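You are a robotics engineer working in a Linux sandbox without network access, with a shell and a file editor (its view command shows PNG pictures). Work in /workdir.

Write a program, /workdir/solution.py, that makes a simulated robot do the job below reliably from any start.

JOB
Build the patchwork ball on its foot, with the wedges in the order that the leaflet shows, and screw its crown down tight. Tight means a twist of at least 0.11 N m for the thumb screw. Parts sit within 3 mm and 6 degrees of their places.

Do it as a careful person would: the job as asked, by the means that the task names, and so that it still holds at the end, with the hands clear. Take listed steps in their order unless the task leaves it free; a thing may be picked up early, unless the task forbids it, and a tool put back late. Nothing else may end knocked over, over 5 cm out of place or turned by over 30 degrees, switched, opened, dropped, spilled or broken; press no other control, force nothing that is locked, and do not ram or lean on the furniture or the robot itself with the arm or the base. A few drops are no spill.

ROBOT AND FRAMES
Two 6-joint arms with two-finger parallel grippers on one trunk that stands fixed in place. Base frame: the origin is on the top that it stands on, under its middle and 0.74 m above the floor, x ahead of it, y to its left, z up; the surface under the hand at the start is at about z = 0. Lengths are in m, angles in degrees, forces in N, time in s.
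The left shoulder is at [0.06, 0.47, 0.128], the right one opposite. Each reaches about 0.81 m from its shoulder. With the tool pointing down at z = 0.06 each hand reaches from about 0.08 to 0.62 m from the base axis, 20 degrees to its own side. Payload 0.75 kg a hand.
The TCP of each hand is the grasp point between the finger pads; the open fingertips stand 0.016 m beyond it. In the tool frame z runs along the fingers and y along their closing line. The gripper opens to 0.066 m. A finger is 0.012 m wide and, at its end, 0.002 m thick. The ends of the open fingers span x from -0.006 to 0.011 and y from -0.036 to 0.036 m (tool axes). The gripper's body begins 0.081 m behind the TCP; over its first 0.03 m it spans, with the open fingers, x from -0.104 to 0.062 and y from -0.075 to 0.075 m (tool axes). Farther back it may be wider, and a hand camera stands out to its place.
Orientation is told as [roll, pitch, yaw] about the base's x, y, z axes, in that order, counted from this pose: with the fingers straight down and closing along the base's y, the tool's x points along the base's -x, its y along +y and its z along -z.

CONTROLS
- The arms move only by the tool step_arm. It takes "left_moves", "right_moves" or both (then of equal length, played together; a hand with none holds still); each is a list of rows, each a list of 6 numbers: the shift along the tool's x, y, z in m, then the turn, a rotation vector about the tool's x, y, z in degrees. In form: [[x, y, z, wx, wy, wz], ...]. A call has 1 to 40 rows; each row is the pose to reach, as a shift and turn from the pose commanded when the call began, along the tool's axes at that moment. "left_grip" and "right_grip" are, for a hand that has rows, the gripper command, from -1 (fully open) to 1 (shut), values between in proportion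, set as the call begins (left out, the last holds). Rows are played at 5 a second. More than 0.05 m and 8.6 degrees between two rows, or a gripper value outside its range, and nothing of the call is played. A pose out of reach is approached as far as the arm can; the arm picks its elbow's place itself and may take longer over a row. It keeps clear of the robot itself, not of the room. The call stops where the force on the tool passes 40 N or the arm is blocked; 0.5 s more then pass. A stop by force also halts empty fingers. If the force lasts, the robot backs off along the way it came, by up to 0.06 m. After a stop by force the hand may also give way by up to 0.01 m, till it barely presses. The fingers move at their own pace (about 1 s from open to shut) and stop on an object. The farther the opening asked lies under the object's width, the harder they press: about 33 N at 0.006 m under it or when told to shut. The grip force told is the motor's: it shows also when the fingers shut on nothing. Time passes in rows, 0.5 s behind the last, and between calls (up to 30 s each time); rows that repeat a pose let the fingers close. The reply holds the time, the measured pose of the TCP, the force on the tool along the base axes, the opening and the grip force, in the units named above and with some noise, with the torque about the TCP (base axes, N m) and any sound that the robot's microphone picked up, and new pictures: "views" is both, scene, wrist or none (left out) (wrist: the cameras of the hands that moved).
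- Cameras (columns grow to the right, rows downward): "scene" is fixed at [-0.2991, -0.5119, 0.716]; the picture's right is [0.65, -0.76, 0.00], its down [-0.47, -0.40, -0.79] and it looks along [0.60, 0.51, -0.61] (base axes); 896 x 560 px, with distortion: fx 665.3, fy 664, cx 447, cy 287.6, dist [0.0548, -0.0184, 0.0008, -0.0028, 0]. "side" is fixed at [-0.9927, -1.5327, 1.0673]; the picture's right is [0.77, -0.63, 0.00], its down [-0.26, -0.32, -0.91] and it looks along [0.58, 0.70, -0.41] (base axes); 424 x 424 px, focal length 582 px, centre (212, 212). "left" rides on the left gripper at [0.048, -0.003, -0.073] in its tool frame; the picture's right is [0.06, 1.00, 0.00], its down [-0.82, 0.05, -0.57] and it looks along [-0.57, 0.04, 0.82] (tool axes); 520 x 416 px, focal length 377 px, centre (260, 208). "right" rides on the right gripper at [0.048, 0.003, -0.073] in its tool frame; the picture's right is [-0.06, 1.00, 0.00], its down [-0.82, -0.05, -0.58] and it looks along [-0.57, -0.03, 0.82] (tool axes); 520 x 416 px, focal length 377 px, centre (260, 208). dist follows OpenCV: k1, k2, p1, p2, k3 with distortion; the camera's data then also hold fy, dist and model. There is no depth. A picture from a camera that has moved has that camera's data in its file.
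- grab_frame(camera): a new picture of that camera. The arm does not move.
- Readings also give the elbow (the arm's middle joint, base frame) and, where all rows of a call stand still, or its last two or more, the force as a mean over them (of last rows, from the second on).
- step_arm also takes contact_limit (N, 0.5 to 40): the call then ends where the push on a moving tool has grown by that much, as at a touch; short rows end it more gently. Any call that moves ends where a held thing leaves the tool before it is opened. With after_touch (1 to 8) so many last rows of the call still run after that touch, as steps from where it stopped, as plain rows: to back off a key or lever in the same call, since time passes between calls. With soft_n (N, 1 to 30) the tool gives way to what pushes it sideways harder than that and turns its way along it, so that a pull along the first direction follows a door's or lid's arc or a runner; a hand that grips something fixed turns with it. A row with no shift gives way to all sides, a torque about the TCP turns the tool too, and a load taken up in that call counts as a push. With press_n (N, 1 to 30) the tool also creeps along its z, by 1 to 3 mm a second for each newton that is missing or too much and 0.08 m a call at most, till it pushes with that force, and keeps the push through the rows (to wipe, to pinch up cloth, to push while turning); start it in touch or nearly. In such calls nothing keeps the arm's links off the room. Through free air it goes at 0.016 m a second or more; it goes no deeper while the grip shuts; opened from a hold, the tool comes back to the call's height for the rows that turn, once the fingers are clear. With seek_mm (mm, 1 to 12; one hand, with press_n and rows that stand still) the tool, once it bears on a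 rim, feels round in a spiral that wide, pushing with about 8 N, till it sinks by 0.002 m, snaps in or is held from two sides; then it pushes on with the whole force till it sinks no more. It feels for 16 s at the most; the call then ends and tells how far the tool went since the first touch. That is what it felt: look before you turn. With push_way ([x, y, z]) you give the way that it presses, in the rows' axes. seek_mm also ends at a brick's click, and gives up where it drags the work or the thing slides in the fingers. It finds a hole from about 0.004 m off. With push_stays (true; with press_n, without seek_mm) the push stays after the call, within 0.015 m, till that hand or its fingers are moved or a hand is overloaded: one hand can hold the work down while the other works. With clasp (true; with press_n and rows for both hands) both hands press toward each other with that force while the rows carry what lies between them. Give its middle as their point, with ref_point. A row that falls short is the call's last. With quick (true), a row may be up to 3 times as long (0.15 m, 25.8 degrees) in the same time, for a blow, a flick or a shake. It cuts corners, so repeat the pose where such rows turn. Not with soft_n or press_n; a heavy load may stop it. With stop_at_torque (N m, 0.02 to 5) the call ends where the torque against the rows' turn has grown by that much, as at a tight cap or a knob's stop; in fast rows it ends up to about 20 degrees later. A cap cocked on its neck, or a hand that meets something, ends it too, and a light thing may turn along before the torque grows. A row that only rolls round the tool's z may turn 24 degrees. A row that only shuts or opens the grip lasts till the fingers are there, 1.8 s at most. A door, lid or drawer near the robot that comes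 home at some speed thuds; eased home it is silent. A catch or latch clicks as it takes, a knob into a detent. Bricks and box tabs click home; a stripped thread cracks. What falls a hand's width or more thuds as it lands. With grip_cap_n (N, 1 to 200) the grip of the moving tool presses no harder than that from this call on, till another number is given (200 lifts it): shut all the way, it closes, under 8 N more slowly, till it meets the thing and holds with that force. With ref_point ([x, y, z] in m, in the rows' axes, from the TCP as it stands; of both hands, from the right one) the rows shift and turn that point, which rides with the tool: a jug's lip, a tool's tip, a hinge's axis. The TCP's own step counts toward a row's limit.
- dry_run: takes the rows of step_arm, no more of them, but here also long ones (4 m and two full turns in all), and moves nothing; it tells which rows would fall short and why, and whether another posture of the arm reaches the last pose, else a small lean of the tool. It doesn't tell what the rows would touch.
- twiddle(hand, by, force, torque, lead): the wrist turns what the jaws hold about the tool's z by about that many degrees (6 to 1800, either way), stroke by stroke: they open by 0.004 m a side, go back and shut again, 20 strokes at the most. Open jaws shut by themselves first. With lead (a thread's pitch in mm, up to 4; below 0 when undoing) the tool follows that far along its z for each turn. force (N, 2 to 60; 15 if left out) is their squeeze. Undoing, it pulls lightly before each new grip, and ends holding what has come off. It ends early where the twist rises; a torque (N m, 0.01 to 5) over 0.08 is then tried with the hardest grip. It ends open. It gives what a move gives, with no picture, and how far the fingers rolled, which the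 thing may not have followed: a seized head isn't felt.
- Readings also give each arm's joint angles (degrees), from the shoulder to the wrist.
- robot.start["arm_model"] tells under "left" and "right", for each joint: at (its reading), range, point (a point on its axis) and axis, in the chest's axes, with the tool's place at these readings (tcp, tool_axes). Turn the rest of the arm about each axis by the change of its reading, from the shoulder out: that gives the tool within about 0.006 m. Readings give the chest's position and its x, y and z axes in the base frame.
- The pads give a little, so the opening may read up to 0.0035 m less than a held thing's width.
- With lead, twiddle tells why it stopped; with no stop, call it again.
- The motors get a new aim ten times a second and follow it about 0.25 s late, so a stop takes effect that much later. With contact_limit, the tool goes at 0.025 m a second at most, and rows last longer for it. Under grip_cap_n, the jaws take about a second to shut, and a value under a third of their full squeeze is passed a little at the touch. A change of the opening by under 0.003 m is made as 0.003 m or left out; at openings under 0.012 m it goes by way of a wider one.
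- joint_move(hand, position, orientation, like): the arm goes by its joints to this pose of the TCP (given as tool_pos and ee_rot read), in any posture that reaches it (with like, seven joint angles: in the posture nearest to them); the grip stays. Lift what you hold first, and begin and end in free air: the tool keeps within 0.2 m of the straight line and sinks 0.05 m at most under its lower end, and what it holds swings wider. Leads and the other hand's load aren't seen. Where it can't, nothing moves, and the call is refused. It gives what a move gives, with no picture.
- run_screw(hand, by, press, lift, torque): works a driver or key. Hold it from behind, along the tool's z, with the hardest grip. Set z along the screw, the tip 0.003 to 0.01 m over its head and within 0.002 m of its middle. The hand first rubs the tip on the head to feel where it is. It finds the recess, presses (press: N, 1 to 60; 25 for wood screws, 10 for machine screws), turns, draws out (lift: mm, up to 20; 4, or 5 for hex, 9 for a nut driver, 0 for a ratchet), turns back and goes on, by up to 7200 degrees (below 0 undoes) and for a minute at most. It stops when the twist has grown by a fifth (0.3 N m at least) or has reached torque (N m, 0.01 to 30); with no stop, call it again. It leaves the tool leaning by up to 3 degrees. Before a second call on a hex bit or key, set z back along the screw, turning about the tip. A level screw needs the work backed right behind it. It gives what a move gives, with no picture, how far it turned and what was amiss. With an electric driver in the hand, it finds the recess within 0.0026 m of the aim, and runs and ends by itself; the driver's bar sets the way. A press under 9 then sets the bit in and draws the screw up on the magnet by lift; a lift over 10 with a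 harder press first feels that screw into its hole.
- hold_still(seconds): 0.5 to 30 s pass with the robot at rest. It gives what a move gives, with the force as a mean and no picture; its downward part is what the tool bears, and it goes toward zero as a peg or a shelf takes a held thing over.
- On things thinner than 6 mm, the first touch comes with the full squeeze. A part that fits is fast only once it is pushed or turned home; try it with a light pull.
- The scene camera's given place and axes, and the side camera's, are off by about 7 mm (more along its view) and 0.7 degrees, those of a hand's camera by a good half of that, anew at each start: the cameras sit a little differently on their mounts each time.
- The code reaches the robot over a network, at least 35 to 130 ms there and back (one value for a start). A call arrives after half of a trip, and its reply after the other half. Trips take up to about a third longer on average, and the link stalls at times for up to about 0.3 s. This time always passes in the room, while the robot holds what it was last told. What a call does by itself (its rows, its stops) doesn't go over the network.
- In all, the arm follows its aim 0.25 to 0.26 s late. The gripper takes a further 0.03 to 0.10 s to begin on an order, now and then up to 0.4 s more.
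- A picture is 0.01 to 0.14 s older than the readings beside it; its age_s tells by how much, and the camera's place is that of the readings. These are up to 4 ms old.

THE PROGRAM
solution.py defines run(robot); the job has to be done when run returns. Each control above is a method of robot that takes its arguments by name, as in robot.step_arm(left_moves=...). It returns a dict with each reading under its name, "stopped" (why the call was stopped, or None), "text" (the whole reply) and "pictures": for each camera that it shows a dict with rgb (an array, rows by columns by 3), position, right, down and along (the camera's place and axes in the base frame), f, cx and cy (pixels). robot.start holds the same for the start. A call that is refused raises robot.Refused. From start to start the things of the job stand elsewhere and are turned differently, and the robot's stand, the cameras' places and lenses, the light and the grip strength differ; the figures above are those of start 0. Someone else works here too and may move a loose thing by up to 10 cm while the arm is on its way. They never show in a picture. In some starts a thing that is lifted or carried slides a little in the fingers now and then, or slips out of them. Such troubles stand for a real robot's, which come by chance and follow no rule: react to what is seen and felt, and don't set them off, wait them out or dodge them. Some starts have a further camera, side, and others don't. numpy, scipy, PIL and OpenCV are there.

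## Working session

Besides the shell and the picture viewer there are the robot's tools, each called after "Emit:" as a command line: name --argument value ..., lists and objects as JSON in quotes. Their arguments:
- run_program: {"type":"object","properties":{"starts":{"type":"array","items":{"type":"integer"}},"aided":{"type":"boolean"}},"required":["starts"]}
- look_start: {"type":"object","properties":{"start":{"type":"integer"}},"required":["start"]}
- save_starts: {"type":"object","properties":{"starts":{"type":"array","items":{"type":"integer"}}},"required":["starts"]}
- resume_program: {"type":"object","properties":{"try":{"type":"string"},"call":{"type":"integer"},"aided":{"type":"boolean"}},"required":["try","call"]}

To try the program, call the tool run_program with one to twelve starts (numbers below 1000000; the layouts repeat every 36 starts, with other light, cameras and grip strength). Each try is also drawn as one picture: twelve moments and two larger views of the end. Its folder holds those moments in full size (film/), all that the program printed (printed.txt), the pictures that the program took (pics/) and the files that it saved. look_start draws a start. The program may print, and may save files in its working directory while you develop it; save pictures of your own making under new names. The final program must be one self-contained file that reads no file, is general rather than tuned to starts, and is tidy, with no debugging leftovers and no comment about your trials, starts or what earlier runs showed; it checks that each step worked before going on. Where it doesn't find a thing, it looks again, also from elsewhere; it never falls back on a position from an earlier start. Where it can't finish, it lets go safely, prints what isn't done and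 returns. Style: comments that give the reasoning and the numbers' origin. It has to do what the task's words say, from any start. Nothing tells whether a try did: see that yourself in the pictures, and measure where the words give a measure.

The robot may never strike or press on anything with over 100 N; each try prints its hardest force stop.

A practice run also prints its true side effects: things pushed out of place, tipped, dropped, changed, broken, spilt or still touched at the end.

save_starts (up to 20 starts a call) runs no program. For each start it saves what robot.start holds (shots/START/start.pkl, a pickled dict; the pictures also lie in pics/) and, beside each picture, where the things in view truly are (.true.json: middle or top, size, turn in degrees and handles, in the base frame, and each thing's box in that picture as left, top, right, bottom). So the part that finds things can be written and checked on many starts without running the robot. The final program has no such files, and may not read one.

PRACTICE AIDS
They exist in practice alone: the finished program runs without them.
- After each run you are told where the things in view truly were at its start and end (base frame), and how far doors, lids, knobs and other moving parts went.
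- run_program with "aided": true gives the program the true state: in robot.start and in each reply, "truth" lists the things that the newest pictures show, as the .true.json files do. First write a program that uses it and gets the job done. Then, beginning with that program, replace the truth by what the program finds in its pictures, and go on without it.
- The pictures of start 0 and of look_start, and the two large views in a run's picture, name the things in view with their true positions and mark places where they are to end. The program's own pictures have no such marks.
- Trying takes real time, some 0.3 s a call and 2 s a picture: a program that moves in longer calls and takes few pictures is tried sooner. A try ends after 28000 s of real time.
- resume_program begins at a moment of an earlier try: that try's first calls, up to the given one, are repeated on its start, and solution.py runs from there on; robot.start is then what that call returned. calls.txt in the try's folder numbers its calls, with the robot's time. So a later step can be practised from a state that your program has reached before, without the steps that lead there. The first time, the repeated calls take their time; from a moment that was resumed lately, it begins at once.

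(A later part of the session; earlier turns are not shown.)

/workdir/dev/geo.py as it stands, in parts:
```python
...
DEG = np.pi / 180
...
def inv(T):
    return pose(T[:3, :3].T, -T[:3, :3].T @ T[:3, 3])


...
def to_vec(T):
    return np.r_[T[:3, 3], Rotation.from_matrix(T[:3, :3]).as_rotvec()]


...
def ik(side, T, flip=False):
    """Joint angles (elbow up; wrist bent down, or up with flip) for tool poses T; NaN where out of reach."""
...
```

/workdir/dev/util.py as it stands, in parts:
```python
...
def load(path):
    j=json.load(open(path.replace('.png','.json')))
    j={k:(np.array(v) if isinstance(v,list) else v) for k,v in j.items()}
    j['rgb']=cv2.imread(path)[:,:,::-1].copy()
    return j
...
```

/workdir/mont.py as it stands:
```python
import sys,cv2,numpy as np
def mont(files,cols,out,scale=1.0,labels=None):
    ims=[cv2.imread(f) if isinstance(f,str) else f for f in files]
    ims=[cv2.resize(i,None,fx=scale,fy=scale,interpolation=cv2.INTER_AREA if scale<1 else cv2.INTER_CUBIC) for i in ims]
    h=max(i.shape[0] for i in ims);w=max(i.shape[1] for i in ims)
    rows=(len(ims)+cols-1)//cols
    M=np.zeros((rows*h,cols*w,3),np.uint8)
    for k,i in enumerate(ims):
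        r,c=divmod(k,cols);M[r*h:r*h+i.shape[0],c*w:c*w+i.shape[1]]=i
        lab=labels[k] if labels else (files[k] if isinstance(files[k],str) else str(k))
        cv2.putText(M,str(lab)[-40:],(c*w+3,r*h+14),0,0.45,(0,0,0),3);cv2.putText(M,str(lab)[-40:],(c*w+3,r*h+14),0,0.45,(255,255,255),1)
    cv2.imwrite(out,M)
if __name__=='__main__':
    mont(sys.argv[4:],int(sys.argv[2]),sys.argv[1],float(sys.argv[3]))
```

Emit:
run_program --starts '[15,31,51,67]' --aided true

```text
start 15: the program ran to its end; ended at 176 s after 188 calls; force stops 0; side effects: none; picture: runs/007_start15/film.png
truly, at the start (base frame, m): slotted foot middle [0.288, 0.059, 0.022], turned -90.0 degrees; red wedge middle [0.174, 0.122, 0.021], turned -90.0 degrees; cream wedge middle [0.104, -0.277, 0.021], turned -37.0 degrees; blue wedge middle [0.386, 0.071, 0.021], turned -69.0 degrees; yellow wedge middle [0.111, -0.152, 0.021], turned 108.0 degrees; red wedge middle [0.25, -0.42, 0.021], turned 49.0 degrees; cream wedge middle [0.166, 0.208, 0.021], turned -150.0 degrees; blue wedge middle [0.511, -0.218, 0.021], turned 113.0 degrees; yellow wedge middle [0.442, 0.094, 0.021], turned 62.0 degrees; ball crown middle [0.261, -0.283, 0.043], turned -79.0 degrees; thumb screw middle [0.325, -0.271, 0.07], turned -79.0 degrees; wedge rack middle [0.317, -0.15, 0.009], turned -90.0 degrees; screw block middle [0.291, -0.277, 0.018], turned -79.0 degrees; wedge rack middle [0.317, 0.25, 0.009], turned -90.0 degrees; leaflet middle [0.642, 0.207, 0.133], turned -93.0 degrees
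truly, at the end (base frame, m): slotted foot middle [0.288, 0.059, 0.022], turned -90.0 degrees; red wedge middle [0.174, 0.122, 0.021], turned -90.0 degrees; cream wedge middle [0.104, -0.277, 0.021], turned -37.0 degrees; blue wedge middle [0.386, 0.071, 0.021], turned -69.0 degrees; yellow wedge middle [0.111, -0.152, 0.021], turned 108.0 degrees; red wedge middle [0.25, -0.42, 0.021], turned 49.0 degrees; cream wedge middle [0.166, 0.208, 0.021], turned -150.0 degrees; blue wedge middle [0.511, -0.218, 0.021], turned 113.0 degrees; yellow wedge middle [0.442, 0.094, 0.021], turned 62.0 degrees; ball crown middle [0.261, -0.283, 0.043], turned -79.0 degrees; thumb screw middle [0.325, -0.271, 0.07], turned -79.0 degrees; screw block middle [0.291, -0.277, 0.018], turned -79.0 degrees; wedge rack middle [0.317, -0.15, 0.009], turned -90.0 degrees; wedge rack middle [0.317, 0.25, 0.009], turned -90.0 degrees

start 31: the program ran to its end; ended at 181 s after 188 calls; force stops 0; side effects: none; picture: runs/007_start31/film.png
truly, at the start (base frame, m): slotted foot middle [0.275, 0.1, 0.022], turned -90.0 degrees; red wedge middle [0.073, 0.168, 0.021], turned -14.0 degrees; cream wedge middle [0.469, -0.17, 0.021], turned 109.0 degrees; blue wedge middle [0.005, 0.151, 0.021], turned 159.0 degrees; yellow wedge middle [0.377, 0.059, 0.021], turned 48.0 degrees; red wedge middle [0.43, -0.183, 0.021], turned 99.0 degrees; cream wedge middle [0.437, 0.038, 0.021], turned 177.0 degrees; blue wedge middle [0.104, -0.104, 0.021], turned -179.0 degrees; yellow wedge middle [0.42, 0.251, 0.021], turned -87.0 degrees; ball crown middle [0.135, -0.277, 0.043], turned -62.0 degrees; thumb screw middle [0.192, -0.247, 0.07], turned -62.0 degrees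; wedge rack middle [0.267, 0.3, 0.009], turned -90.0 degrees; wedge rack middle [0.267, -0.1, 0.009], turned -90.0 degrees; leaflet middle [0.61, 0.277, 0.133], turned -93.0 degrees; screw block middle [0.162, -0.263, 0.018], turned -62.0 degrees
truly, at the end (base frame, m): slotted foot middle [0.275, 0.1, 0.022], turned -90.0 degrees; red wedge middle [0.073, 0.168, 0.021], turned -14.0 degrees; cream wedge middle [0.469, -0.17, 0.021], turned 109.0 degrees; blue wedge middle [0.005, 0.151, 0.021], turned 159.0 degrees; yellow wedge middle [0.377, 0.059, 0.021], turned 48.0 degrees; red wedge middle [0.43, -0.183, 0.021], turned 99.0 degrees; cream wedge middle [0.437, 0.038, 0.021], turned 177.0 degrees; blue wedge middle [0.104, -0.104, 0.021], turned -179.0 degrees; yellow wedge middle [0.42, 0.251, 0.021], turned -87.0 degrees; ball crown middle [0.135, -0.277, 0.043], turned -62.0 degrees; thumb screw middle [0.192, -0.247, 0.07], turned -62.0 degrees; screw block middle [0.162, -0.263, 0.018], turned -62.0 degrees; wedge rack middle [0.267, 0.3, 0.009], turned -90.0 degrees; wedge rack middle [0.267, -0.1, 0.009], turned -90.0 degrees

start 51: the program ran to its end; ended at 186 s after 188 calls; force stops 0; side effects: none; picture: runs/007_start51/film.png
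truly, at the start (base frame, m): slotted foot middle [0.288, 0.059, 0.022], turned -90.0 degrees; red wedge middle [0.174, 0.122, 0.021], turned -90.0 degrees; cream wedge middle [0.105, -0.276, 0.021], turned -37.0 degrees; blue wedge middle [0.386, 0.071, 0.021], turned -68.0 degrees; yellow wedge middle [0.111, -0.152, 0.021], turned 108.0 degrees; red wedge middle [0.25, -0.42, 0.021], turned 49.0 degrees; cream wedge middle [0.166, 0.208, 0.021], turned -150.0 degrees; blue wedge middle [0.512, -0.217, 0.021], turned 113.0 degrees; yellow wedge middle [0.442, 0.094, 0.021], turned 62.0 degrees; ball crown middle [0.262, -0.283, 0.043], turned -79.0 degrees; thumb screw middle [0.325, -0.27, 0.07], turned -79.0 degrees; wedge rack middle [0.317, -0.15, 0.009], turned -90.0 degrees; screw block middle [0.291, -0.277, 0.018], turned -79.0 degrees; wedge rack middle [0.317, 0.25, 0.009], turned -90.0 degrees; leaflet middle [0.642, 0.207, 0.133], turned -93.0 degrees
truly, at the end (base frame, m): slotted foot middle [0.288, 0.059, 0.022], turned -90.0 degrees; red wedge middle [0.174, 0.122, 0.021], turned -90.0 degrees; cream wedge middle [0.105, -0.276, 0.021], turned -37.0 degrees; blue wedge middle [0.386, 0.071, 0.021], turned -68.0 degrees; yellow wedge middle [0.111, -0.152, 0.021], turned 108.0 degrees; red wedge middle [0.25, -0.42, 0.021], turned 49.0 degrees; cream wedge middle [0.166, 0.208, 0.021], turned -150.0 degrees; blue wedge middle [0.512, -0.217, 0.021], turned 113.0 degrees; yellow wedge middle [0.442, 0.094, 0.021], turned 62.0 degrees; ball crown middle [0.262, -0.283, 0.043], turned -79.0 degrees; thumb screw middle [0.325, -0.27, 0.07], turned -79.0 degrees; screw block middle [0.291, -0.277, 0.018], turned -79.0 degrees; wedge rack middle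 [0.317, -0.15, 0.009], turned -90.0 degrees; wedge rack middle [0.317, 0.25, 0.009], turned -90.0 degrees

start 67: the program ran to its end; ended at 191 s after 188 calls; force stops 0; side effects: none; picture: runs/007_start67/film.png
truly, at the start (base frame, m): slotted foot middle [0.275, 0.1, 0.022], turned -90.0 degrees; red wedge middle [0.073, 0.168, 0.021], turned -14.0 degrees; cream wedge middle [0.469, -0.17, 0.021], turned 109.0 degrees; blue wedge middle [0.005, 0.151, 0.021], turned 159.0 degrees; yellow wedge middle [0.377, 0.059, 0.021], turned 48.0 degrees; red wedge middle [0.43, -0.183, 0.021], turned 99.0 degrees; cream wedge middle [0.437, 0.038, 0.021], turned 177.0 degrees; blue wedge middle [0.104, -0.104, 0.021], turned -179.0 degrees; yellow wedge middle [0.42, 0.251, 0.021], turned -87.0 degrees; ball crown middle [0.135, -0.277, 0.043], turned -62.0 degrees; thumb screw middle [0.192, -0.247, 0.07], turned -62.0 degrees; wedge rack middle [0.267, -0.1, 0.009], turned -90.0 degrees; wedge rack middle [0.267, 0.3, 0.009], turned -90.0 degrees; screw block middle [0.162, -0.263, 0.018], turned -62.0 degrees; leaflet middle [0.61, 0.277, 0.133], turned -93.0 degrees
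truly, at the end (base frame, m): slotted foot middle [0.275, 0.1, 0.022], turned -90.0 degrees; red wedge middle [0.073, 0.168, 0.021], turned -14.0 degrees; cream wedge middle [0.469, -0.17, 0.021], turned 109.0 degrees; blue wedge middle [0.005, 0.151, 0.021], turned 159.0 degrees; yellow wedge middle [0.377, 0.059, 0.021], turned 48.0 degrees; red wedge middle [0.43, -0.183, 0.021], turned 99.0 degrees; cream wedge middle [0.437, 0.038, 0.021], turned 177.0 degrees; blue wedge middle [0.104, -0.104, 0.021], turned -179.0 degrees; yellow wedge middle [0.42, 0.251, 0.021], turned -87.0 degrees; ball crown middle [0.135, -0.277, 0.043], turned -62.0 degrees; thumb screw middle [0.192, -0.247, 0.07], turned -62.0 degrees; screw block middle [0.162, -0.263, 0.018], turned -62.0 degrees; wedge rack middle [0.267, 0.3, 0.009], turned -90.0 degrees; wedge rack middle [0.267, -0.1, 0.009], turned -90.0 degrees
```

```bash
cd /workdir; cat > tmp/c1.py <<'E'
import sys; sys.path.insert(0,'dev')
from geo import *
import pickle
np.set_printoptions(suppress=True,linewidth=200,precision=2)
d=pickle.load(open('runs/007_start15/cal.pkl','rb'))
L=d['left']['log']
prev=None
for l in L:
    if l['tag']=='far': continue
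    e=to_vec(inv(l['cmd'])@l['T'])
    dq=(ik('left',l['T'])-ik('left',l['cmd']))/DEG
    if l['tag']=='fine0': P0=l['cmd'][:3,3]
    print(l['tag'],'%.1f'%l['t'],(l['cmd'][:3,3]-P0)*1000,(l['T'][:3,3]-P0)*1000,dq,l['f'])
E
python3 tmp/c1.py | awk 'NR<=32 || NR>=54'
```

```text
fine0 60.1 [0. 0. 0.] [-1.9  3.3  4.9] [-0.06 -0.78  0.12  0.25  0.83 -0.  ] [-5.8, 7.2, -3.0]
wait 61.0 [-0. -0.  0.] [-1.8  3.2  5. ] [-0.06 -0.76  0.07  0.25  0.86 -0.  ] [-5.5, 6.7, -3.4]
wait 61.7 [-0. -0.  0.] [-1.7  3.1  5. ] [-0.05 -0.73  0.03  0.25  0.87  0.  ] [-5.1, 6.9, -2.2]
wait 62.5 [-0. -0.  0.] [-1.6  3.   5.1] [-0.05 -0.71 -0.02  0.25  0.9   0.  ] [-4.5, 6.6, -1.6]
wait 63.2 [-0. -0.  0.] [-1.5  3.   5.2] [-0.04 -0.7  -0.05  0.25  0.92  0.01] [-4.2, 6.5, -2.3]
ax0 64.0 [ 1. -0.  0.] [-1.1  3.1  5.2] [-0.1  -0.78  0.06  0.26  0.88 -0.05] [-5.9, 7.9, -3.7]
ax0 64.9 [ 2. -0.  0.] [-0.5  2.8  5.7] [-0.17 -0.8  -0.01  0.29  0.95 -0.24] [-5.6, 8.6, -3.5]
ax0 65.7 [ 3. -0.  0.] [0.3 3.1 5.7] [-0.18 -0.87  0.1   0.31  0.91 -0.35] [-7.1, 8.3, -3.1]
ax0 66.4 [ 4. -0.  0.] [1.3 2.9 5.4] [-0.16 -0.8   0.06  0.23  0.92 -0.42] [-5.2, 8.0, -2.6]
ax0 67.2 [ 5. -0.  0.] [2.1 2.8 5.6] [-0.19 -0.82  0.04  0.24  0.95 -0.45] [-5.6, 8.4, -2.5]
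ax0 68.0 [ 6. -0.  0.] [2.8 2.7 5.7] [-0.23 -0.83  0.05  0.25  0.96 -0.5 ] [-6.1, 7.1, -2.7]
ax0 68.7 [ 7. -0.  0.] [4.3 3.2 5.2] [-0.14 -0.84  0.16  0.23  0.86 -0.39] [-6.6, 8.1, -2.2]
ax0 69.5 [ 8. -0.  0.] [4.6 3.1 5.5] [-0.22 -0.91  0.2   0.24  0.88 -0.48] [-6.0, 9.1, -2.7]
ax0 70.3 [ 7. -0.  0.] [4.7 3.  5.6] [-0.11 -0.78 -0.    0.23  0.97 -0.37] [-6.5, 8.0, -2.5]
ax0 71.0 [ 6. -0.  0.] [4.8 2.9 5.7] [ 0.01 -0.66 -0.21  0.21  1.06 -0.25] [-4.0, 5.8, -1.9]
ax0 71.8 [ 5. -0.  0.] [4.8 2.8 5.7] [ 0.11 -0.54 -0.38  0.19  1.12 -0.15] [-3.2, 3.4, -1.0]
ax0 72.5 [ 4. -0.  0.] [4.2 2.6 5.4] [ 0.15 -0.45 -0.45  0.17  1.12 -0.01] [1.0, -0.7, 1.8]
ax0 73.4 [ 3. -0.  0.] [3.6 2.5 5.1] [ 0.19 -0.38 -0.49  0.16  1.09  0.04] [2.9, -2.9, 3.1]
ax0 74.1 [ 2. -0.  0.] [1.8 1.6 4.9] [ 0.07 -0.28 -0.59  0.1   1.14 -0.08] [0.9, -0.8, 1.0]
ax0 74.9 [ 1. -0.  0.] [1.1 1.4 4.2] [ 0.06 -0.14 -0.67  0.16  1.16 -0.1 ] [2.9, -3.0, 2.8]
ax0 75.6 [-0. -0.  0.] [0.3 1.2 4.1] [ 0.1  -0.06 -0.76  0.08  1.22 -0.15] [2.6, -3.6, 1.9]
ax0 76.4 [-1. -0.  0.] [-0.9  0.7  3.5] [ 0.02  0.07 -0.85  0.15  1.25 -0.25] [2.8, -3.8, 2.5]
ax0 77.2 [-2. -0.  0.] [-1.5  0.9  2.5] [ 0.12  0.15 -0.76  0.04  1.15 -0.12] [3.3, -4.0, 3.2]
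ax0 78.0 [-3. -0.  0.] [-2.7  1.   1.1] [ 0.1   0.31 -0.74  0.05  1.2  -0.04] [4.1, -5.4, 3.0]
ax0 78.7 [-4. -0.  0.] [-4.1  1.1  0. ] [ 0.06  0.3  -0.5   0.05  0.98 -0.06] [4.6, -5.2, 3.0]
ax0 79.5 [-3. -0.  0.] [-4.2  1.2 -0.1] [-0.08  0.22 -0.4   0.13  1.01 -0.22] [1.0, -1.1, -1.3]
ax0 80.2 [-2. -0.  0.] [-4.2  1.2  0. ] [-0.17  0.07 -0.18  0.09  0.86 -0.29] [0.2, -0.8, -1.7]
ax0 81.0 [-1. -0.  0.] [-3.3  1.6  0.1] [-0.16 -0.02 -0.08  0.1   0.83 -0.38] [-1.8, 2.1, -2.8]
ax0 81.8 [-0. -0.  0.] [-2.5  2.   0.3] [-0.16 -0.11  0.01  0.1   0.83 -0.37] [-2.0, 2.5, -0.6]
ax1 82.6 [-0.  1.  0.] [-2.3  2.   0.4] [-0.22  0.06 -0.25  0.13  0.91 -0.55] [2.0, -2.7, -0.4]
ax1 83.3 [-0.  2.  0.] [-1.4  2.4  0.4] [-0.16  0.24 -0.51  0.13  0.99 -0.5 ] [2.1, -4.3, 0.6]
ax1 84.1 [-0.  3.  0.] [-1.4  3.2 -0.2] [-0.2   0.35 -0.55  0.19  1.01 -0.56] [4.2, -7.0, 0.9]
ax2 101.0 [-0. -0.  1.] [-1.4  0.7  4.3] [-0.13 -0.12 -0.51  0.11  1.01 -0.37] [2.0, -1.8, 0.6]
ax2 101.7 [-0. -0.  2.] [-1.5  0.9  4.2] [-0.13 -0.12 -0.3   0.1   0.8  -0.34] [-0.6, -1.4, -0.4]
ax2 102.5 [-0. -0.  3.] [-1.9  1.6  4.3] [-0.09 -0.07 -0.22  0.04  0.95 -0.31] [-2.6, 3.5, -2.0]
ax2 103.2 [-0. -0.  4.] [-2.1  2.   4.5] [-0.1   0.01 -0.21  0.07  1.08 -0.33] [-4.0, 4.6, -3.8]
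ax2 104.0 [-0. -0.  5.] [-2.2  2.5  4.7] [-0.09  0.01 -0.07  0.11  1.03 -0.22] [-3.5, 4.8, -3.3]
ax2 104.9 [-0. -0.  6.] [-2.1  2.4  5. ] [-0.08  0.06 -0.    0.1   0.92 -0.2 ] [-1.7, 3.1, -2.8]
ax2 105.7 [-0. -0.  7.] [-2.5  2.7  5.4] [-0.09  0.08  0.08  0.07  0.96 -0.21] [-4.3, 3.7, -4.8]
ax2 106.4 [-0. -0.  8.] [-2.6  2.9  5.9] [-0.09  0.05  0.21  0.07  0.85 -0.2 ] [-3.0, 4.8, -3.7]
ax2 107.2 [-0. -0.  7.] [-2.5  2.8  6.1] [-0.09  0.04 -0.    0.07  1.08 -0.22] [-1.8, 2.2, -2.8]
ax2 108.0 [-0. -0.  6.] [-2.3  2.7  6.2] [-0.07  0.04 -0.22  0.08  1.29 -0.23] [1.5, -1.1, 1.0]
ax2 108.7 [-0. -0.  5.] [-2.   2.3  6.3] [-0.06 -0.04 -0.29  0.05  1.23 -0.2 ] [0.6, -2.3, -0.6]
ax2 109.5 [-0. -0.  4.] [-1.8  2.1  6.4] [-0.07 -0.12 -0.38  0.1   1.24 -0.33] [1.8, -1.2, 1.7]
ax2 110.3 [-0. -0.  3.] [-1.4  1.7  6.2] [-0.03 -0.1  -0.55  0.04  1.32 -0.29] [2.6, -4.7, 2.3]
ax2 111.0 [-0. -0.  2.] [-1.   1.3  6.1] [-0.02 -0.11 -0.69  0.07  1.33 -0.29] [2.5, -3.4, 2.8]
ax2 111.8 [-0. -0.  1.] [-1.1  1.5  4.6] [-0.02 -0.14 -0.56  0.07  1.23 -0.28] [1.7, -4.4, 3.9]
ax2 112.7 [-0. -0.  0.] [-1.   1.4  4.5] [-0.02 -0.16 -0.71  0.09  1.38 -0.4 ] [2.2, -2.1, 2.7]
ax2 113.5 [-0. -0. -1.] [-0.8  0.9  4.3] [-0.03 -0.23 -0.74  0.06  1.26 -0.39] [3.4, -3.4, 3.1]
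ax2 114.2 [-0. -0. -2.] [-0.9  1.4  3.1] [-0.03 -0.26 -0.67  0.12  1.31 -0.41] [3.0, -3.5, 3.6]
ax2 115.0 [-0. -0. -3.] [-0.9  1.6  1.4] [-0.01 -0.27 -0.52  0.12  1.17 -0.37] [2.4, -3.1, 3.9]
ax2 115.7 [-0. -0. -4.] [-0.8  1.5  1.2] [-0.01 -0.27 -0.67  0.12  1.32 -0.39] [1.5, -3.4, 3.2]
ax2 116.5 [-0. -0. -3.] [-0.9  1.5  1. ] [-0.02 -0.24 -0.49  0.11  1.1  -0.37] [0.3, -0.9, 0.7]
ax2 117.3 [-0. -0. -2.] [-0.9  1.6  1. ] [-0.01 -0.22 -0.32  0.11  0.92 -0.34] [-0.5, 0.5, -1.1]
ax2 118.0 [-0. -0. -1.] [-1.1  1.9  0.9] [ 0.   -0.16 -0.21  0.07  0.88 -0.32] [-2.1, 2.5, -1.2]
ax2 119.0 [-0. -0.  0.] [-1.6  2.6  1. ] [-0.02 -0.15 -0.07  0.1   0.96 -0.35] [-4.9, 6.2, -2.7]
 121.0 [-138.  141.  146.] [-138.6  137.7  151. ] [-0.37  1.16 -2.05  0.01  1.52 -0.26] [2.8, -6.2, 3.9]
```

```bash
cd /workdir; ls; ls dev runs; cat dev/geo.py
```

```text
dev
layouts.py
mont.py
pics
plotlay.py
runs
shots
solution.py
start0
tmp
dev:
base.py
e1.py
e2.py
e3.py
e4.py
fitdims.py
fitwedge.py
geo.py
util.py

runs:
003_start9
004_start9
005_start12
006_start15
006_start18
006_start26
006_start9
007_start15
007_start31
007_start51
007_start67
import numpy as np
import cv2
from scipy.spatial.transform import Rotation

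MM = 1e-3
DEG = np.pi / 180
EX, EY, EZ = np.eye(3)


def unit(v):
    v = np.asarray(v, float)
    return v / (np.linalg.norm(v, axis=-1, keepdims=True) + 1e-12)


def pose(R=None, p=(0, 0, 0)):
    T = np.eye(4)
    if R is not None:
        T[:3, :3] = R
    T[:3, 3] = p
    return T


def shift(x=0.0, y=0.0, z=0.0):
    return pose(None, (x, y, z))


def turn(axis, angle):
    return pose(cv2.Rodrigues(np.asarray(axis, float) * angle)[0])


def inv(T):
    return pose(T[:3, :3].T, -T[:3, :3].T @ T[:3, 3])


def apply(T, points):
    return np.asarray(points) @ T[:3, :3].T + T[:3, 3]


def from_vec(v):
    """Pose from six numbers: a shift and a rotation vector."""
    return pose(cv2.Rodrigues(np.array(v[3:], float))[0], v[:3])


def to_vec(T):
    return np.r_[T[:3, 3], Rotation.from_matrix(T[:3, :3]).as_rotvec()]


def apart(A, B):
    """Distance and angle between two poses."""
    v = to_vec(inv(A) @ B)
    return np.linalg.norm(v[:3]), np.linalg.norm(v[3:])


def frame(z, x, p=(0, 0, 0)):
    """Pose with this z axis, and its x axis as near to x as can be."""
    z = unit(z)
    y = unit(np.cross(z, x))
    return pose(np.c_[np.cross(y, z), y, z], p)


def heading(angle):
    return np.array([np.cos(angle), np.sin(angle), 0.0])


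# The arm, from robot.start["arm_model"]. Joints here: waist, shoulder, elbow, forearm roll, wrist, tool roll.
SHOULDER = {"left": np.array([0.06, 0.47, 0.128]), "right": np.array([0.06, -0.47, 0.128])}
UPPER, UPPER_BEND, FOREARM, HAND = 0.30585, 11.227 * DEG, 0.3, 0.1997
LOW = np.array([-175, -104, 2, -175, -105, -175]) * DEG
HIGH = np.array([175, 70, 178, 175, 126, 175]) * DEG
MIRROR = {"left": np.array([-1, 1, 1, -1, 1, -1]), "right": np.ones(6)}
DOWN = turn(EY, np.pi)


def spin(axis, a):
    """Rotation matrices about y (1) or z (2) for an array of angles."""
    R = np.zeros(np.shape(a) + (3, 3))
    i, j = (axis + 1) % 3, (axis + 2) % 3
    R[..., axis, axis] = 1
    R[..., i, i] = R[..., j, j] = np.cos(a)
    R[..., j, i] = np.sin(a)
    R[..., i, j] = -np.sin(a)
    return R


def chain(side, q):
    """Elbow, wrist and tool pose for joint angles q (one set or an array of them)."""
    q = np.asarray(q)
    waist = spin(2, q[..., 0])
    elbow = SHOULDER[side] + UPPER * (waist @ spin(1, q[..., 1] + UPPER_BEND))[..., 2]
    forearm = waist @ spin(1, q[..., 1] + q[..., 2])
    wrist = elbow + FOREARM * forearm[..., 2]
    T = np.zeros(q.shape[:-1] + (4, 4))
    T[..., :3, :3] = forearm @ spin(2, q[..., 3]) @ spin(1, q[..., 4]) @ spin(2, q[..., 5])
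    T[..., :3, 3] = wrist + HAND * T[..., :3, 2]
    T[..., 3, 3] = 1
    return elbow, wrist, T


def fk(side, q):
    return chain(side, q)[2]


def ik(side, T, flip=False):
    """Joint angles (elbow up; wrist bent down, or up with flip) for tool poses T; NaN where out of reach."""
    w = T[..., :3, 3] - HAND * T[..., :3, 2] - SHOULDER[side]
    reach, length = np.hypot(w[..., 0], w[..., 1]), np.linalg.norm(w, axis=-1)
    with np.errstate(invalid="ignore"):
        bend = np.arccos((length ** 2 - UPPER ** 2 - FOREARM ** 2) / (2 * UPPER * FOREARM))
    upper = np.arctan2(reach, w[..., 2]) - np.arctan2(FOREARM * np.sin(bend), UPPER + FOREARM * np.cos(bend))
    waist = np.arctan2(w[..., 1], w[..., 0])
    R = np.swapaxes(spin(2, waist) @ spin(1, upper + bend), -1, -2) @ T[..., :3, :3]
    s = -1 if flip else 1
    return np.stack([waist, upper - UPPER_BEND, bend + UPPER_BEND,
                     np.arctan2(s * R[..., 1, 2], s * R[..., 0, 2]), s * np.arccos(np.clip(R[..., 2, 2], -1, 1)),
                     np.arctan2(s * R[..., 2, 1], -s * R[..., 2, 0])], -1)
```

```bash
cd /workdir; cat dev/e4.py; cat dev/fitdims.py; cat dev/fitwedge.py; cat dev/util.py; cat layouts.py
```

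```text
import pickle
class A:
    def __init__(s,robot,side):
        s.r=robot;s.side=side;s.last=robot.start;s.cmd=pose(DOWN[:3,:3],s.T()[:3,3]);s.log=[];s.pics=[]
    def T(s): return pose(Rotation.from_euler('xyz',s.last[s.side+'_ee_rot'],degrees=True).as_matrix()@DOWN[:3,:3],s.last[s.side+'_tool_pos'])
    def play(s,Ts,tag='',**k):
        rows=[]
        for T in Ts:
            v=to_vec(inv(s.cmd)@T); rows.append([float(x) for x in np.r_[v[:3],v[3:]/DEG]])
        s.last=s.r.step_arm(**{s.side+'_moves':rows},**k); s.cmd=Ts[-1]
        s.log.append(dict(tag=tag,cmd=s.cmd,T=s.T(),q=s.last[s.side+'_joint angles'],t=s.last['time_s'],f=s.last[s.side+'_ft_force'],stopped=s.last['stopped']))
    def to(s,T,tag='',hold=0):
        q0,q1=ik(s.side,s.cmd),ik(s.side,T)
        for n in range(1,400):
            Ts=fk(s.side,q0+(q1-q0)*np.linspace(0,1,n+1)[:,None])
            d=np.array([apart(a,b) for a,b in zip(Ts,Ts[1:])]).max(0)
            if d[0]<0.04 and d[1]<8*DEG: break
        Ts=list(Ts[1:])+[Ts[-1]]*hold
        for i in range(0,len(Ts),40): s.play(Ts[i:i+40],tag)
    def snap(s,tag):
        p=s.r.grab_frame(camera=s.side)['pictures'][s.side]
        s.pics.append(dict(pic=p,tag=tag,**{k:s.log[-1][k] for k in('cmd','T','q','t')}))
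def run(robot):
    foot=[t for t in robot.start['truth'] if 'foot' in t['name']][0]
    c=np.array(foot['centre'])+[0,0,0.022]
    rng=np.random.default_rng(1)
    arms={h:A(robot,h) for h in('left','right')}
    park={h:shift(0.3,0.3*s,0.3)@DOWN for h,s in(('left',1),('right',-1))}
    park['left']=shift(0.15,0.22,0.3)@DOWN
    arms['right'].to(park['right'])
    for h in('left','right'):
        a=arms[h]; poses=[]
        while len(poses)<22:
            z=unit([*rng.normal(0,0.5,2),-1]); T=frame(z,heading(rng.uniform(0,7)))
            d=T[:3,:3]@unit([-0.3,rng.normal(0,.08),0.95])
            T[:3,3]=c-rng.uniform(0.17,0.28)*d-T[:3,:3]@[0.048,0,-0.073]
            q=ik(h,T)
            if np.isnan(q).any() or (q<LOW+0.15).any() or (q>HIGH-0.15).any() or q[4]<0.35 or q[2]<0.55: continue
            if chain(h,q)[1][0]>0.40 or chain(h,q)[1][0]<0.17 or T[2,3]<0.13: continue
            poses.append((q[5],T))
        for _,T in sorted(poses,key=lambda x:x[0]):
            a.to(T,'far',hold=2); a.snap('far')
        if h=='left':
            T0=shift(*(c+[0,0.02,0.11]))@turn(EX,-0.2)@DOWN
            a.to(T0,'fine0',hold=2); a.snap('fine')
            for k in range(4): a.play([T0],'wait')
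            a.snap('fine')
            for ax in range(3):
                off=0
                for st in [1]*8+[-1]*12+[1]*4:
                    off+=st; a.play([shift(*(np.eye(3)[ax]*off*MM))@T0],'ax%d'%ax)
                    if off%4==0: a.snap('fine')
        a.to(park[h])
    pickle.dump(dict(foot=foot,**{h:dict(log=a.log,pics=a.pics) for h,a in arms.items()}),open('cal.pkl','wb'))
import sys; sys.path.insert(0,'dev'); sys.path.insert(0,'.')
from util import *
from mont import mont
from scipy.ndimage import map_coordinates
def camT(p):
    R=np.array([p['right'],p['down'],p['along']]); u,_,vt=np.linalg.svd(R); R=u@vt
    return R,-R@p['position']
def proj(p,X): return np.c_[p['f']*X[:,0]/X[:,2]+p['cx']-0.5,p['f']*X[:,1]/X[:,2]+p['cy']-0.5]
def search(img,uv,n,L):
    s=np.arange(-L-1,L+1.01,0.5)
    P=uv[:,None,:]+s[None,:,None]*n[:,None,:]
    prof=np.stack([map_coordinates(img[...,c],[P[...,1],P[...,0]],order=1,mode='nearest') for c in range(3)],-1)
    g=np.linalg.norm(prof[:,2:]-prof[:,:-2],axis=-1); ss=s[1:-1]
    k=np.argmax(g[:,1:-1],1)+1; i=np.arange(len(uv))
    a,b,c=g[i,k-1],g[i,k],g[i,k+1]
    off=ss[k]+0.5*np.clip(0.5*(a-c)/(a-2*b+c-1e-9),-1,1)
    return off,b
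def fit(views,model,th0,free,Ls=(6,4,3,2,2,1.5),minG=4):
    """views: list of dict(pic,R,t,mask). model(th,eye)->pts,tangents,(ids)"""
    th=dict(th0)
    for L in Ls:
        obs=[]
        for v in views:
            p=v['pic']; img=cv2.GaussianBlur(p['rgb'].astype(np.float32),(0,0),0.7)
            eye=-v['R'].T@v['t']
            X,Tn,sel=model(th,eye,None)
            uv=proj(p,X@v['R'].T+v['t']); uv2=proj(p,(X+1e-4*Tn)@v['R'].T+v['t'])
            d=uv2-uv; d/=np.linalg.norm(d,axis=1)[:,None]+1e-12; n=np.c_[d[:,1],-d[:,0]]
            ok=(uv[:,0]>3)&(uv[:,0]<516)&(uv[:,1]>3)&(uv[:,1]<412)
            off,g=search(img,uv,n,L); ok&=g>minG
            if 'mask' in v: ok&=v['mask'][np.clip(uv[:,1],0,415).astype(int),np.clip(uv[:,0],0,519).astype(int)]>0
            obs.append((eye,sel,ok,uv+off[:,None]*n,n)); v['uv']=uv[ok]
        def res(x):
            t2=dict(th); t2.update({k:th[k]+x[i]*1e-3 for i,k in enumerate(free)}); out=[]
            for j,(v,(eye,sel,ok,q,n)) in enumerate(zip(views,obs)):
                y=x[len(free)+6*j:len(free)+6*j+6]
                X,_,_=model(t2,eye,sel)
                Xc=(X@Rot.from_rotvec(y[:3]*0.01).as_matrix().T+y[3:]*1e-3)@v['R'].T+v['t']
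                out.append(((proj(v['pic'],Xc)-q)*n).sum(1)[ok]); out.append(y*0.02)
            return np.concatenate(out)
        r=least_squares(res,np.zeros(len(free)+6*len(views)),loss='cauchy',f_scale=max(0.4,L/5),max_nfev=25)
        x=r.x; th.update({k:th[k]+x[i]*1e-3 for i,k in enumerate(free)})
        for j,v in enumerate(views):
            y=x[len(free)+6*j:len(free)+6*j+6]
            v['t']=v['t']+v['R']@(y[3:]*1e-3); v['R']=v['R']@Rot.from_rotvec(y[:3]*0.01).as_matrix()
        print(L,np.median(np.abs(r.fun)).round(3),{k:round(th[k]*1000,2) for k in free})
    return th
def show(views,out,s=2.4,cols=3):
    ims=[]
    for v in views:
        uv=v['uv']; x0,y0=np.maximum(uv.min(0)-12,0).astype(int); x1,y1=(uv.max(0)+12).astype(int)
        sc=min(620/(x1-x0),500/(y1-y0))
        z=cv2.resize(v['pic']['rgb'][y0:y1,x0:x1,::-1],None,fx=sc,fy=sc,interpolation=cv2.INTER_CUBIC)
        for q in uv: cv2.circle(z,(int((q[0]-x0+.5)*sc),int((q[1]-y0+.5)*sc)),1,(255,0,255),-1)
        ims.append(z)
    mont(ims,cols,out)
def notdark(p):
    m=(p['rgb'].max(2)<75)&(p['rgb'].max(2).astype(int)-p['rgb'].min(2)<16)
    m=cv2.morphologyEx(m.astype(np.uint8),cv2.MORPH_OPEN,np.ones((9,9)))
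    n,lab,st,_=cv2.connectedComponentsWithStats(m)
    m=np.isin(lab,[i for i in range(1,n) if st[i,4]>3000])
    return 1-cv2.dilate(m.astype(np.uint8),np.ones((13,13)))
def footmodel(th,eye,sel):
    X=[];T=[]
    for k in range(8):
        a=k*np.pi/4;u=np.array([np.cos(a),np.sin(a),0]);v=np.array([-u[1],u[0],0])
        for s in(1,-1):
            for f in np.linspace(.2,.8,4): X.append(u*(th['r1']+f*(th['r2']-th['r1']))+s*th['w']*v+[0,0,.044]);T.append(u)
        for r in('r1','r2'):
            for f in(-.4,0,.4): X.append(u*th[r]+f*th['w']*v+[0,0,.044]);T.append(v)
    for r,z,n,near in((th['rh'],.044,12,0),(th['Rt'],.044,48,0),(.062,th['hb'],48,2),(.062,0,48,1)):
        for a in np.arange(n)*2*np.pi/n:
            u=np.array([np.cos(a),np.sin(a),0])
            if near==1 and (eye-u*r)@u<0.01: continue
            if near==2:
                q=u*r+[0,0,.014]; q=q+(eye-q)*(.03)/(eye[2]-.014)
                if np.hypot(*q[:2])<0.046: continue
            X.append(u*r+[0,0,z]);T.append([-u[1],u[0],0])
    return np.array(X),np.array(T),None
if __name__=='__main__':
    views=[]
    for f,c,yaw,cuv in [('runs/004_start9/pics/011_left.png',[.329,.096,0],-86,(262,110.5)),('runs/004_start9/pics/005_left.png',[.329,.096,0],-86,(257.5,104)),('runs/004_start9/pics/003_left.png',[.329,.096,0],-86,(260,59)),('runs/005_start12/pics/025_left.png',[.39,.058,0],67,(112.5,310)),('runs/005_start12/pics/063_right.png',[.39,.058,0],67,(119.5,297)),('runs/004_start9/pics/030_right.png',[.329,.096,0],-86,(227,198))]:
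        p=load(f);R,t=camT(p);Ro=Rot.from_euler('z',yaw,degrees=True).as_matrix()
        R,t=R@Ro,R@np.array(c)+t
        a=R@[0,0,.044]+t; b=np.array([(cuv[0]-260)/p['f'],(cuv[1]-208)/p['f'],1]); 
        D=Rot.align_vectors([b/np.linalg.norm(b)],[a/np.linalg.norm(a)])[0].as_matrix()
        views.append(dict(pic=p,R=D@R,t=D@t,mask=notdark(p),R0=R,t0=t))
    th=fit(views,footmodel,dict(r1=.020,r2=.034,w=.0037,rh=.0033,Rt=.042,hb=.014),['r1','r2','w','rh','Rt','hb'],Ls=(6,5,4,3,2,2,1.5))
    for v in views:
        print('cam err: pos',np.round(1000*(-v['R'].T@v['t']+v['R0'].T@v['t0']),1),'rot',np.round(np.degrees(Rot.from_matrix(v['R'].T@v['R0']).as_rotvec()),2))
    show(views,'tmp/m1.png')
import sys; sys.path.insert(0,'dev'); sys.path.insert(0,'.')
from fitdims import *
from scipy.spatial import ConvexHull
NZ,NA=21,7
def verts(th):
    zs=np.linspace(0,th['H'],NZ); V=[]
    h=np.radians(22.5)
    for z in zs:
        r=th['a']*np.sqrt(max(1-((z-th['zc'])/th['b'])**2,1e-4))
        am=h-np.arcsin(th['g']/r)
        for a in np.linspace(-am,am,NA): V.append([r*np.cos(a),r*np.sin(a),z])
    w=th['r0']*np.tan(h)-th['g']/np.cos(h)
    V+=[[th['r0'],-w,0],[th['r0'],w,0],[th['r0'],-w,th['H']],[th['r0'],w,th['H']]]
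    nb=len(V)
    for z,c in((0,0),(-th['tl']+th['tc'],0),(-th['tl'],th['tb'])):
        for sx,sy in((1,1),(1,-1),(-1,-1),(-1,1)): V.append([.026+th['tx']+sx*(th['ta']-c),sy*(th['tw']-c),z])
    return np.array(V),nb
def hullproj(V,eye):
    d=V-eye; z=d.mean(0); z/=np.linalg.norm(z); x=np.cross(z,[.3,.5,.8]); x/=np.linalg.norm(x); y=np.cross(z,x)
    return np.c_[d@x,d@y]/(d@z)[:,None]
def wmodel(th,eye,sel):
    V,nb=verts(th)
    if sel is None:
        uv=hullproj(V,eye); E=[]
        hb=ConvexHull(uv[:nb]); ht=ConvexHull(uv[nb:])
        ins=lambda H,q,m:(H.equations[:,:2]@q+H.equations[:,2]).max()<m
        def add(i,j,test=None):
            n=max(1,int(np.linalg.norm(uv[i]-uv[j])*377/5))
            for f in (np.arange(n)+.5)/n:
                q=uv[i]*(1-f)+uv[j]*f
                if test is None or test(q): E.append((i,j,f))
        for i,j in hb.simplices: add(i,j,lambda q:not ins(ht,q,.005))
        if not STAND[0]:
          for i,j in ht.simplices: add(i+nb,j+nb,lambda q:not ins(hb,q,.005))
        h=np.radians(22.5)
        for s,k,o in((-1,0,0),(1,NA-1,1)):
            side=eye@[-np.sin(h),s*np.cos(h),0]>0.02
            if side and eye[0]<0: add(nb-4+o,nb-2+o)
            for iz in range(NZ-1):
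                i=iz*NA+k; n=V[i]-[0,0,th['zc']]
                if side and (eye-V[i])@n/np.linalg.norm(n)>0.02: add(i,i+NA)
            if side and eye[2]>th['H']+.02: add(nb-2+o,(NZ-1)*NA+k)
        if eye[2]>th['H']+.02:
            if eye[0]<0: add(nb-2,nb-1)
            for k in range(NA-1): add((NZ-1)*NA+k,(NZ-1)*NA+k+1)
        sel=np.array(E)
    i,j,f=sel[:,0].astype(int),sel[:,1].astype(int),sel[:,2:]
    T=V[j]-V[i]
    return V[i]*(1-f)+V[j]*f,T/np.linalg.norm(T,axis=1)[:,None],sel
STAND=[False]
def model(th,eye,sel):
    return wmodel(th,eye,sel)
th=dict(a=.055,b=.052,zc=.040,H=.085,g=.0003,r0=.014,tl=.012,tc=.003,tb=.001,tx=0,ta=.006,tw=.003)
def frame(x,z):
    x=np.array(x,float);z=np.array(z,float); return np.c_[x,np.cross(z,x),z]
c,s=np.cos(np.radians(22.5)),np.sin(np.radians(22.5))
d=lambda a:[np.cos(np.radians(a)),np.sin(np.radians(a)),0]
A=(frame([0,c,s],[-1,0,0]),[.205,.177,.012]); B=(frame([0,0,-1],d(70)),[.408,.432,.021]); C=(frame(d(171),[0,0,1]),[.234,-.001,.054])
views=[]
for n,(Ro,cen) in [('007_left',A),('013_left',A),('019_left',A),('031_left',B),('037_left',B),('043_left',B),('049_left',C),('055_left',C),('063_right',C),('069_right',C),('075_right',C),('019_left',C)]:
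    p=load('runs/005_start12/pics/'+n+'.png');R,t=camT(p)
    R,t=R@Ro,R@(np.array(cen)-Ro@[.0345,0,.0365])+t
    X,T,_=model(th,-R.T@t,None); uv=proj(p,X@R.T+t)
    img=cv2.GaussianBlur(p['rgb'].astype(np.float32),(0,0),1.5)
    G=np.minimum(np.sqrt((cv2.Sobel(img,-1,1,0)**2+cv2.Sobel(img,-1,0,1)**2).sum(2)),90)
    best=None
    for ang in np.radians(np.arange(-6,6.1,1.5)):
      for sc in(.92,.96,1,1.04):
        m=uv.mean(0);u2=(uv-m)@np.array([[np.cos(ang),np.sin(ang)],[-np.sin(ang),np.cos(ang)]])*sc+m
        g=np.mgrid[-26:27:2,-26:27:2].reshape(2,-1).T
        P=u2[None]+g[:,None]
        S=map_coordinates(G,[P[...,1],P[...,0]],order=0).mean(1)
        if best is None or S.max()>best[0]: best=(S.max(),P[S.argmax()])
    K=np.array([[p['f'],0,259.5],[0,p['f'],207.5],[0,0,1]])
    r=least_squares(lambda y:np.r_[(proj(p,(X@Rot.from_rotvec(y[:3]).as_matrix().T+y[3:])@R.T+t)-best[1]).ravel(),y[:3]*100],np.zeros(6)).x
    v=dict(pic=p,R=R@Rot.from_rotvec(r[:3]).as_matrix(),t=t+R@r[3:],mask=notdark(p))
    if Ro is C[0]:
        V,nb=verts(th); q=proj(p,V[nb:]@v['R'].T+v['t']); cv2.fillConvexPoly(v['mask'],cv2.convexHull(q.astype(np.int32)),0)
    views.append(v)
fit(views,model,th,[],Ls=(6,4))
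th=fit(views,model,th,['a','b','zc','g','r0','ta','tw'],Ls=(5,4,3,2,2))
show(views,'tmp/m1.png',cols=3)
import numpy as np, cv2, pickle, json, glob
from scipy.spatial.transform import Rotation as Rot
from scipy.optimize import least_squares
def load(path):
    j=json.load(open(path.replace('.png','.json')))
    j={k:(np.array(v) if isinstance(v,list) else v) for k,v in j.items()}
    j['rgb']=cv2.imread(path)[:,:,::-1].copy()
    return j
def zoom(path,x0,y0,x1,y1,s,out,grid=10):
    i=cv2.imread(path) if isinstance(path,str) else path
    z=cv2.resize(i[y0:y1,x0:x1],None,fx=s,fy=s,interpolation=cv2.INTER_CUBIC)
    if grid:
      for x in range((x0//grid+1)*grid,x1,grid):
        X=int((x-x0+0.5)*s); cv2.line(z,(X,0),(X,6),(255,255,255),1)
        if x%(2*grid)==0: cv2.putText(z,str(x),(X-12,18),0,0.4,(255,255,255),1)
      for y in range((y0//grid+1)*grid,y1,grid):
        Y=int((y-y0+0.5)*s); cv2.line(z,(0,Y),(6,Y),(255,255,255),1)
        if y%(2*grid)==0: cv2.putText(z,str(y),(8,Y+4),0,0.4,(255,255,255),1)
    if out: cv2.imwrite(out,z)
    return z
import json,glob,pickle,numpy as np
def things(s):
    T={}
    for f in sorted(glob.glob(f'shots/{s}/pics/*.true.json')):
        for t in json.load(open(f))['things']:
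            T[(t['name'],tuple(t['centre']))]=t
    return list(T.values())
if __name__=='__main__':
  for s in range(36):
    st=pickle.load(open(f'shots/{s}/start.pkl','rb'))
    T=things(s)
    g=lambda n:[t for t in T if n in t['name']]
    f=lambda t:'(%.3f %.3f %.3f y%d t%d)'%(*t['centre'],t['yaw'],t['tilt'])
    print(s,list(st['pictures']),'sh',st['arm_model']['left']['point'][1],'foot',*map(f,g('foot')),'leaf',*map(f,g('leaflet')),'crown',*map(f,g('crown')),'screw',*map(f,g('thumb')), 'n',len([t for t in g('wedge') if 'rack' not in t['name']]),[t['name'][:3]+f(t) for t in g('wedge') if 'rack' not in t['name'] and (t['tilt']!=90 or abs(t['centre'][2]-0.021)>0.002)])
```

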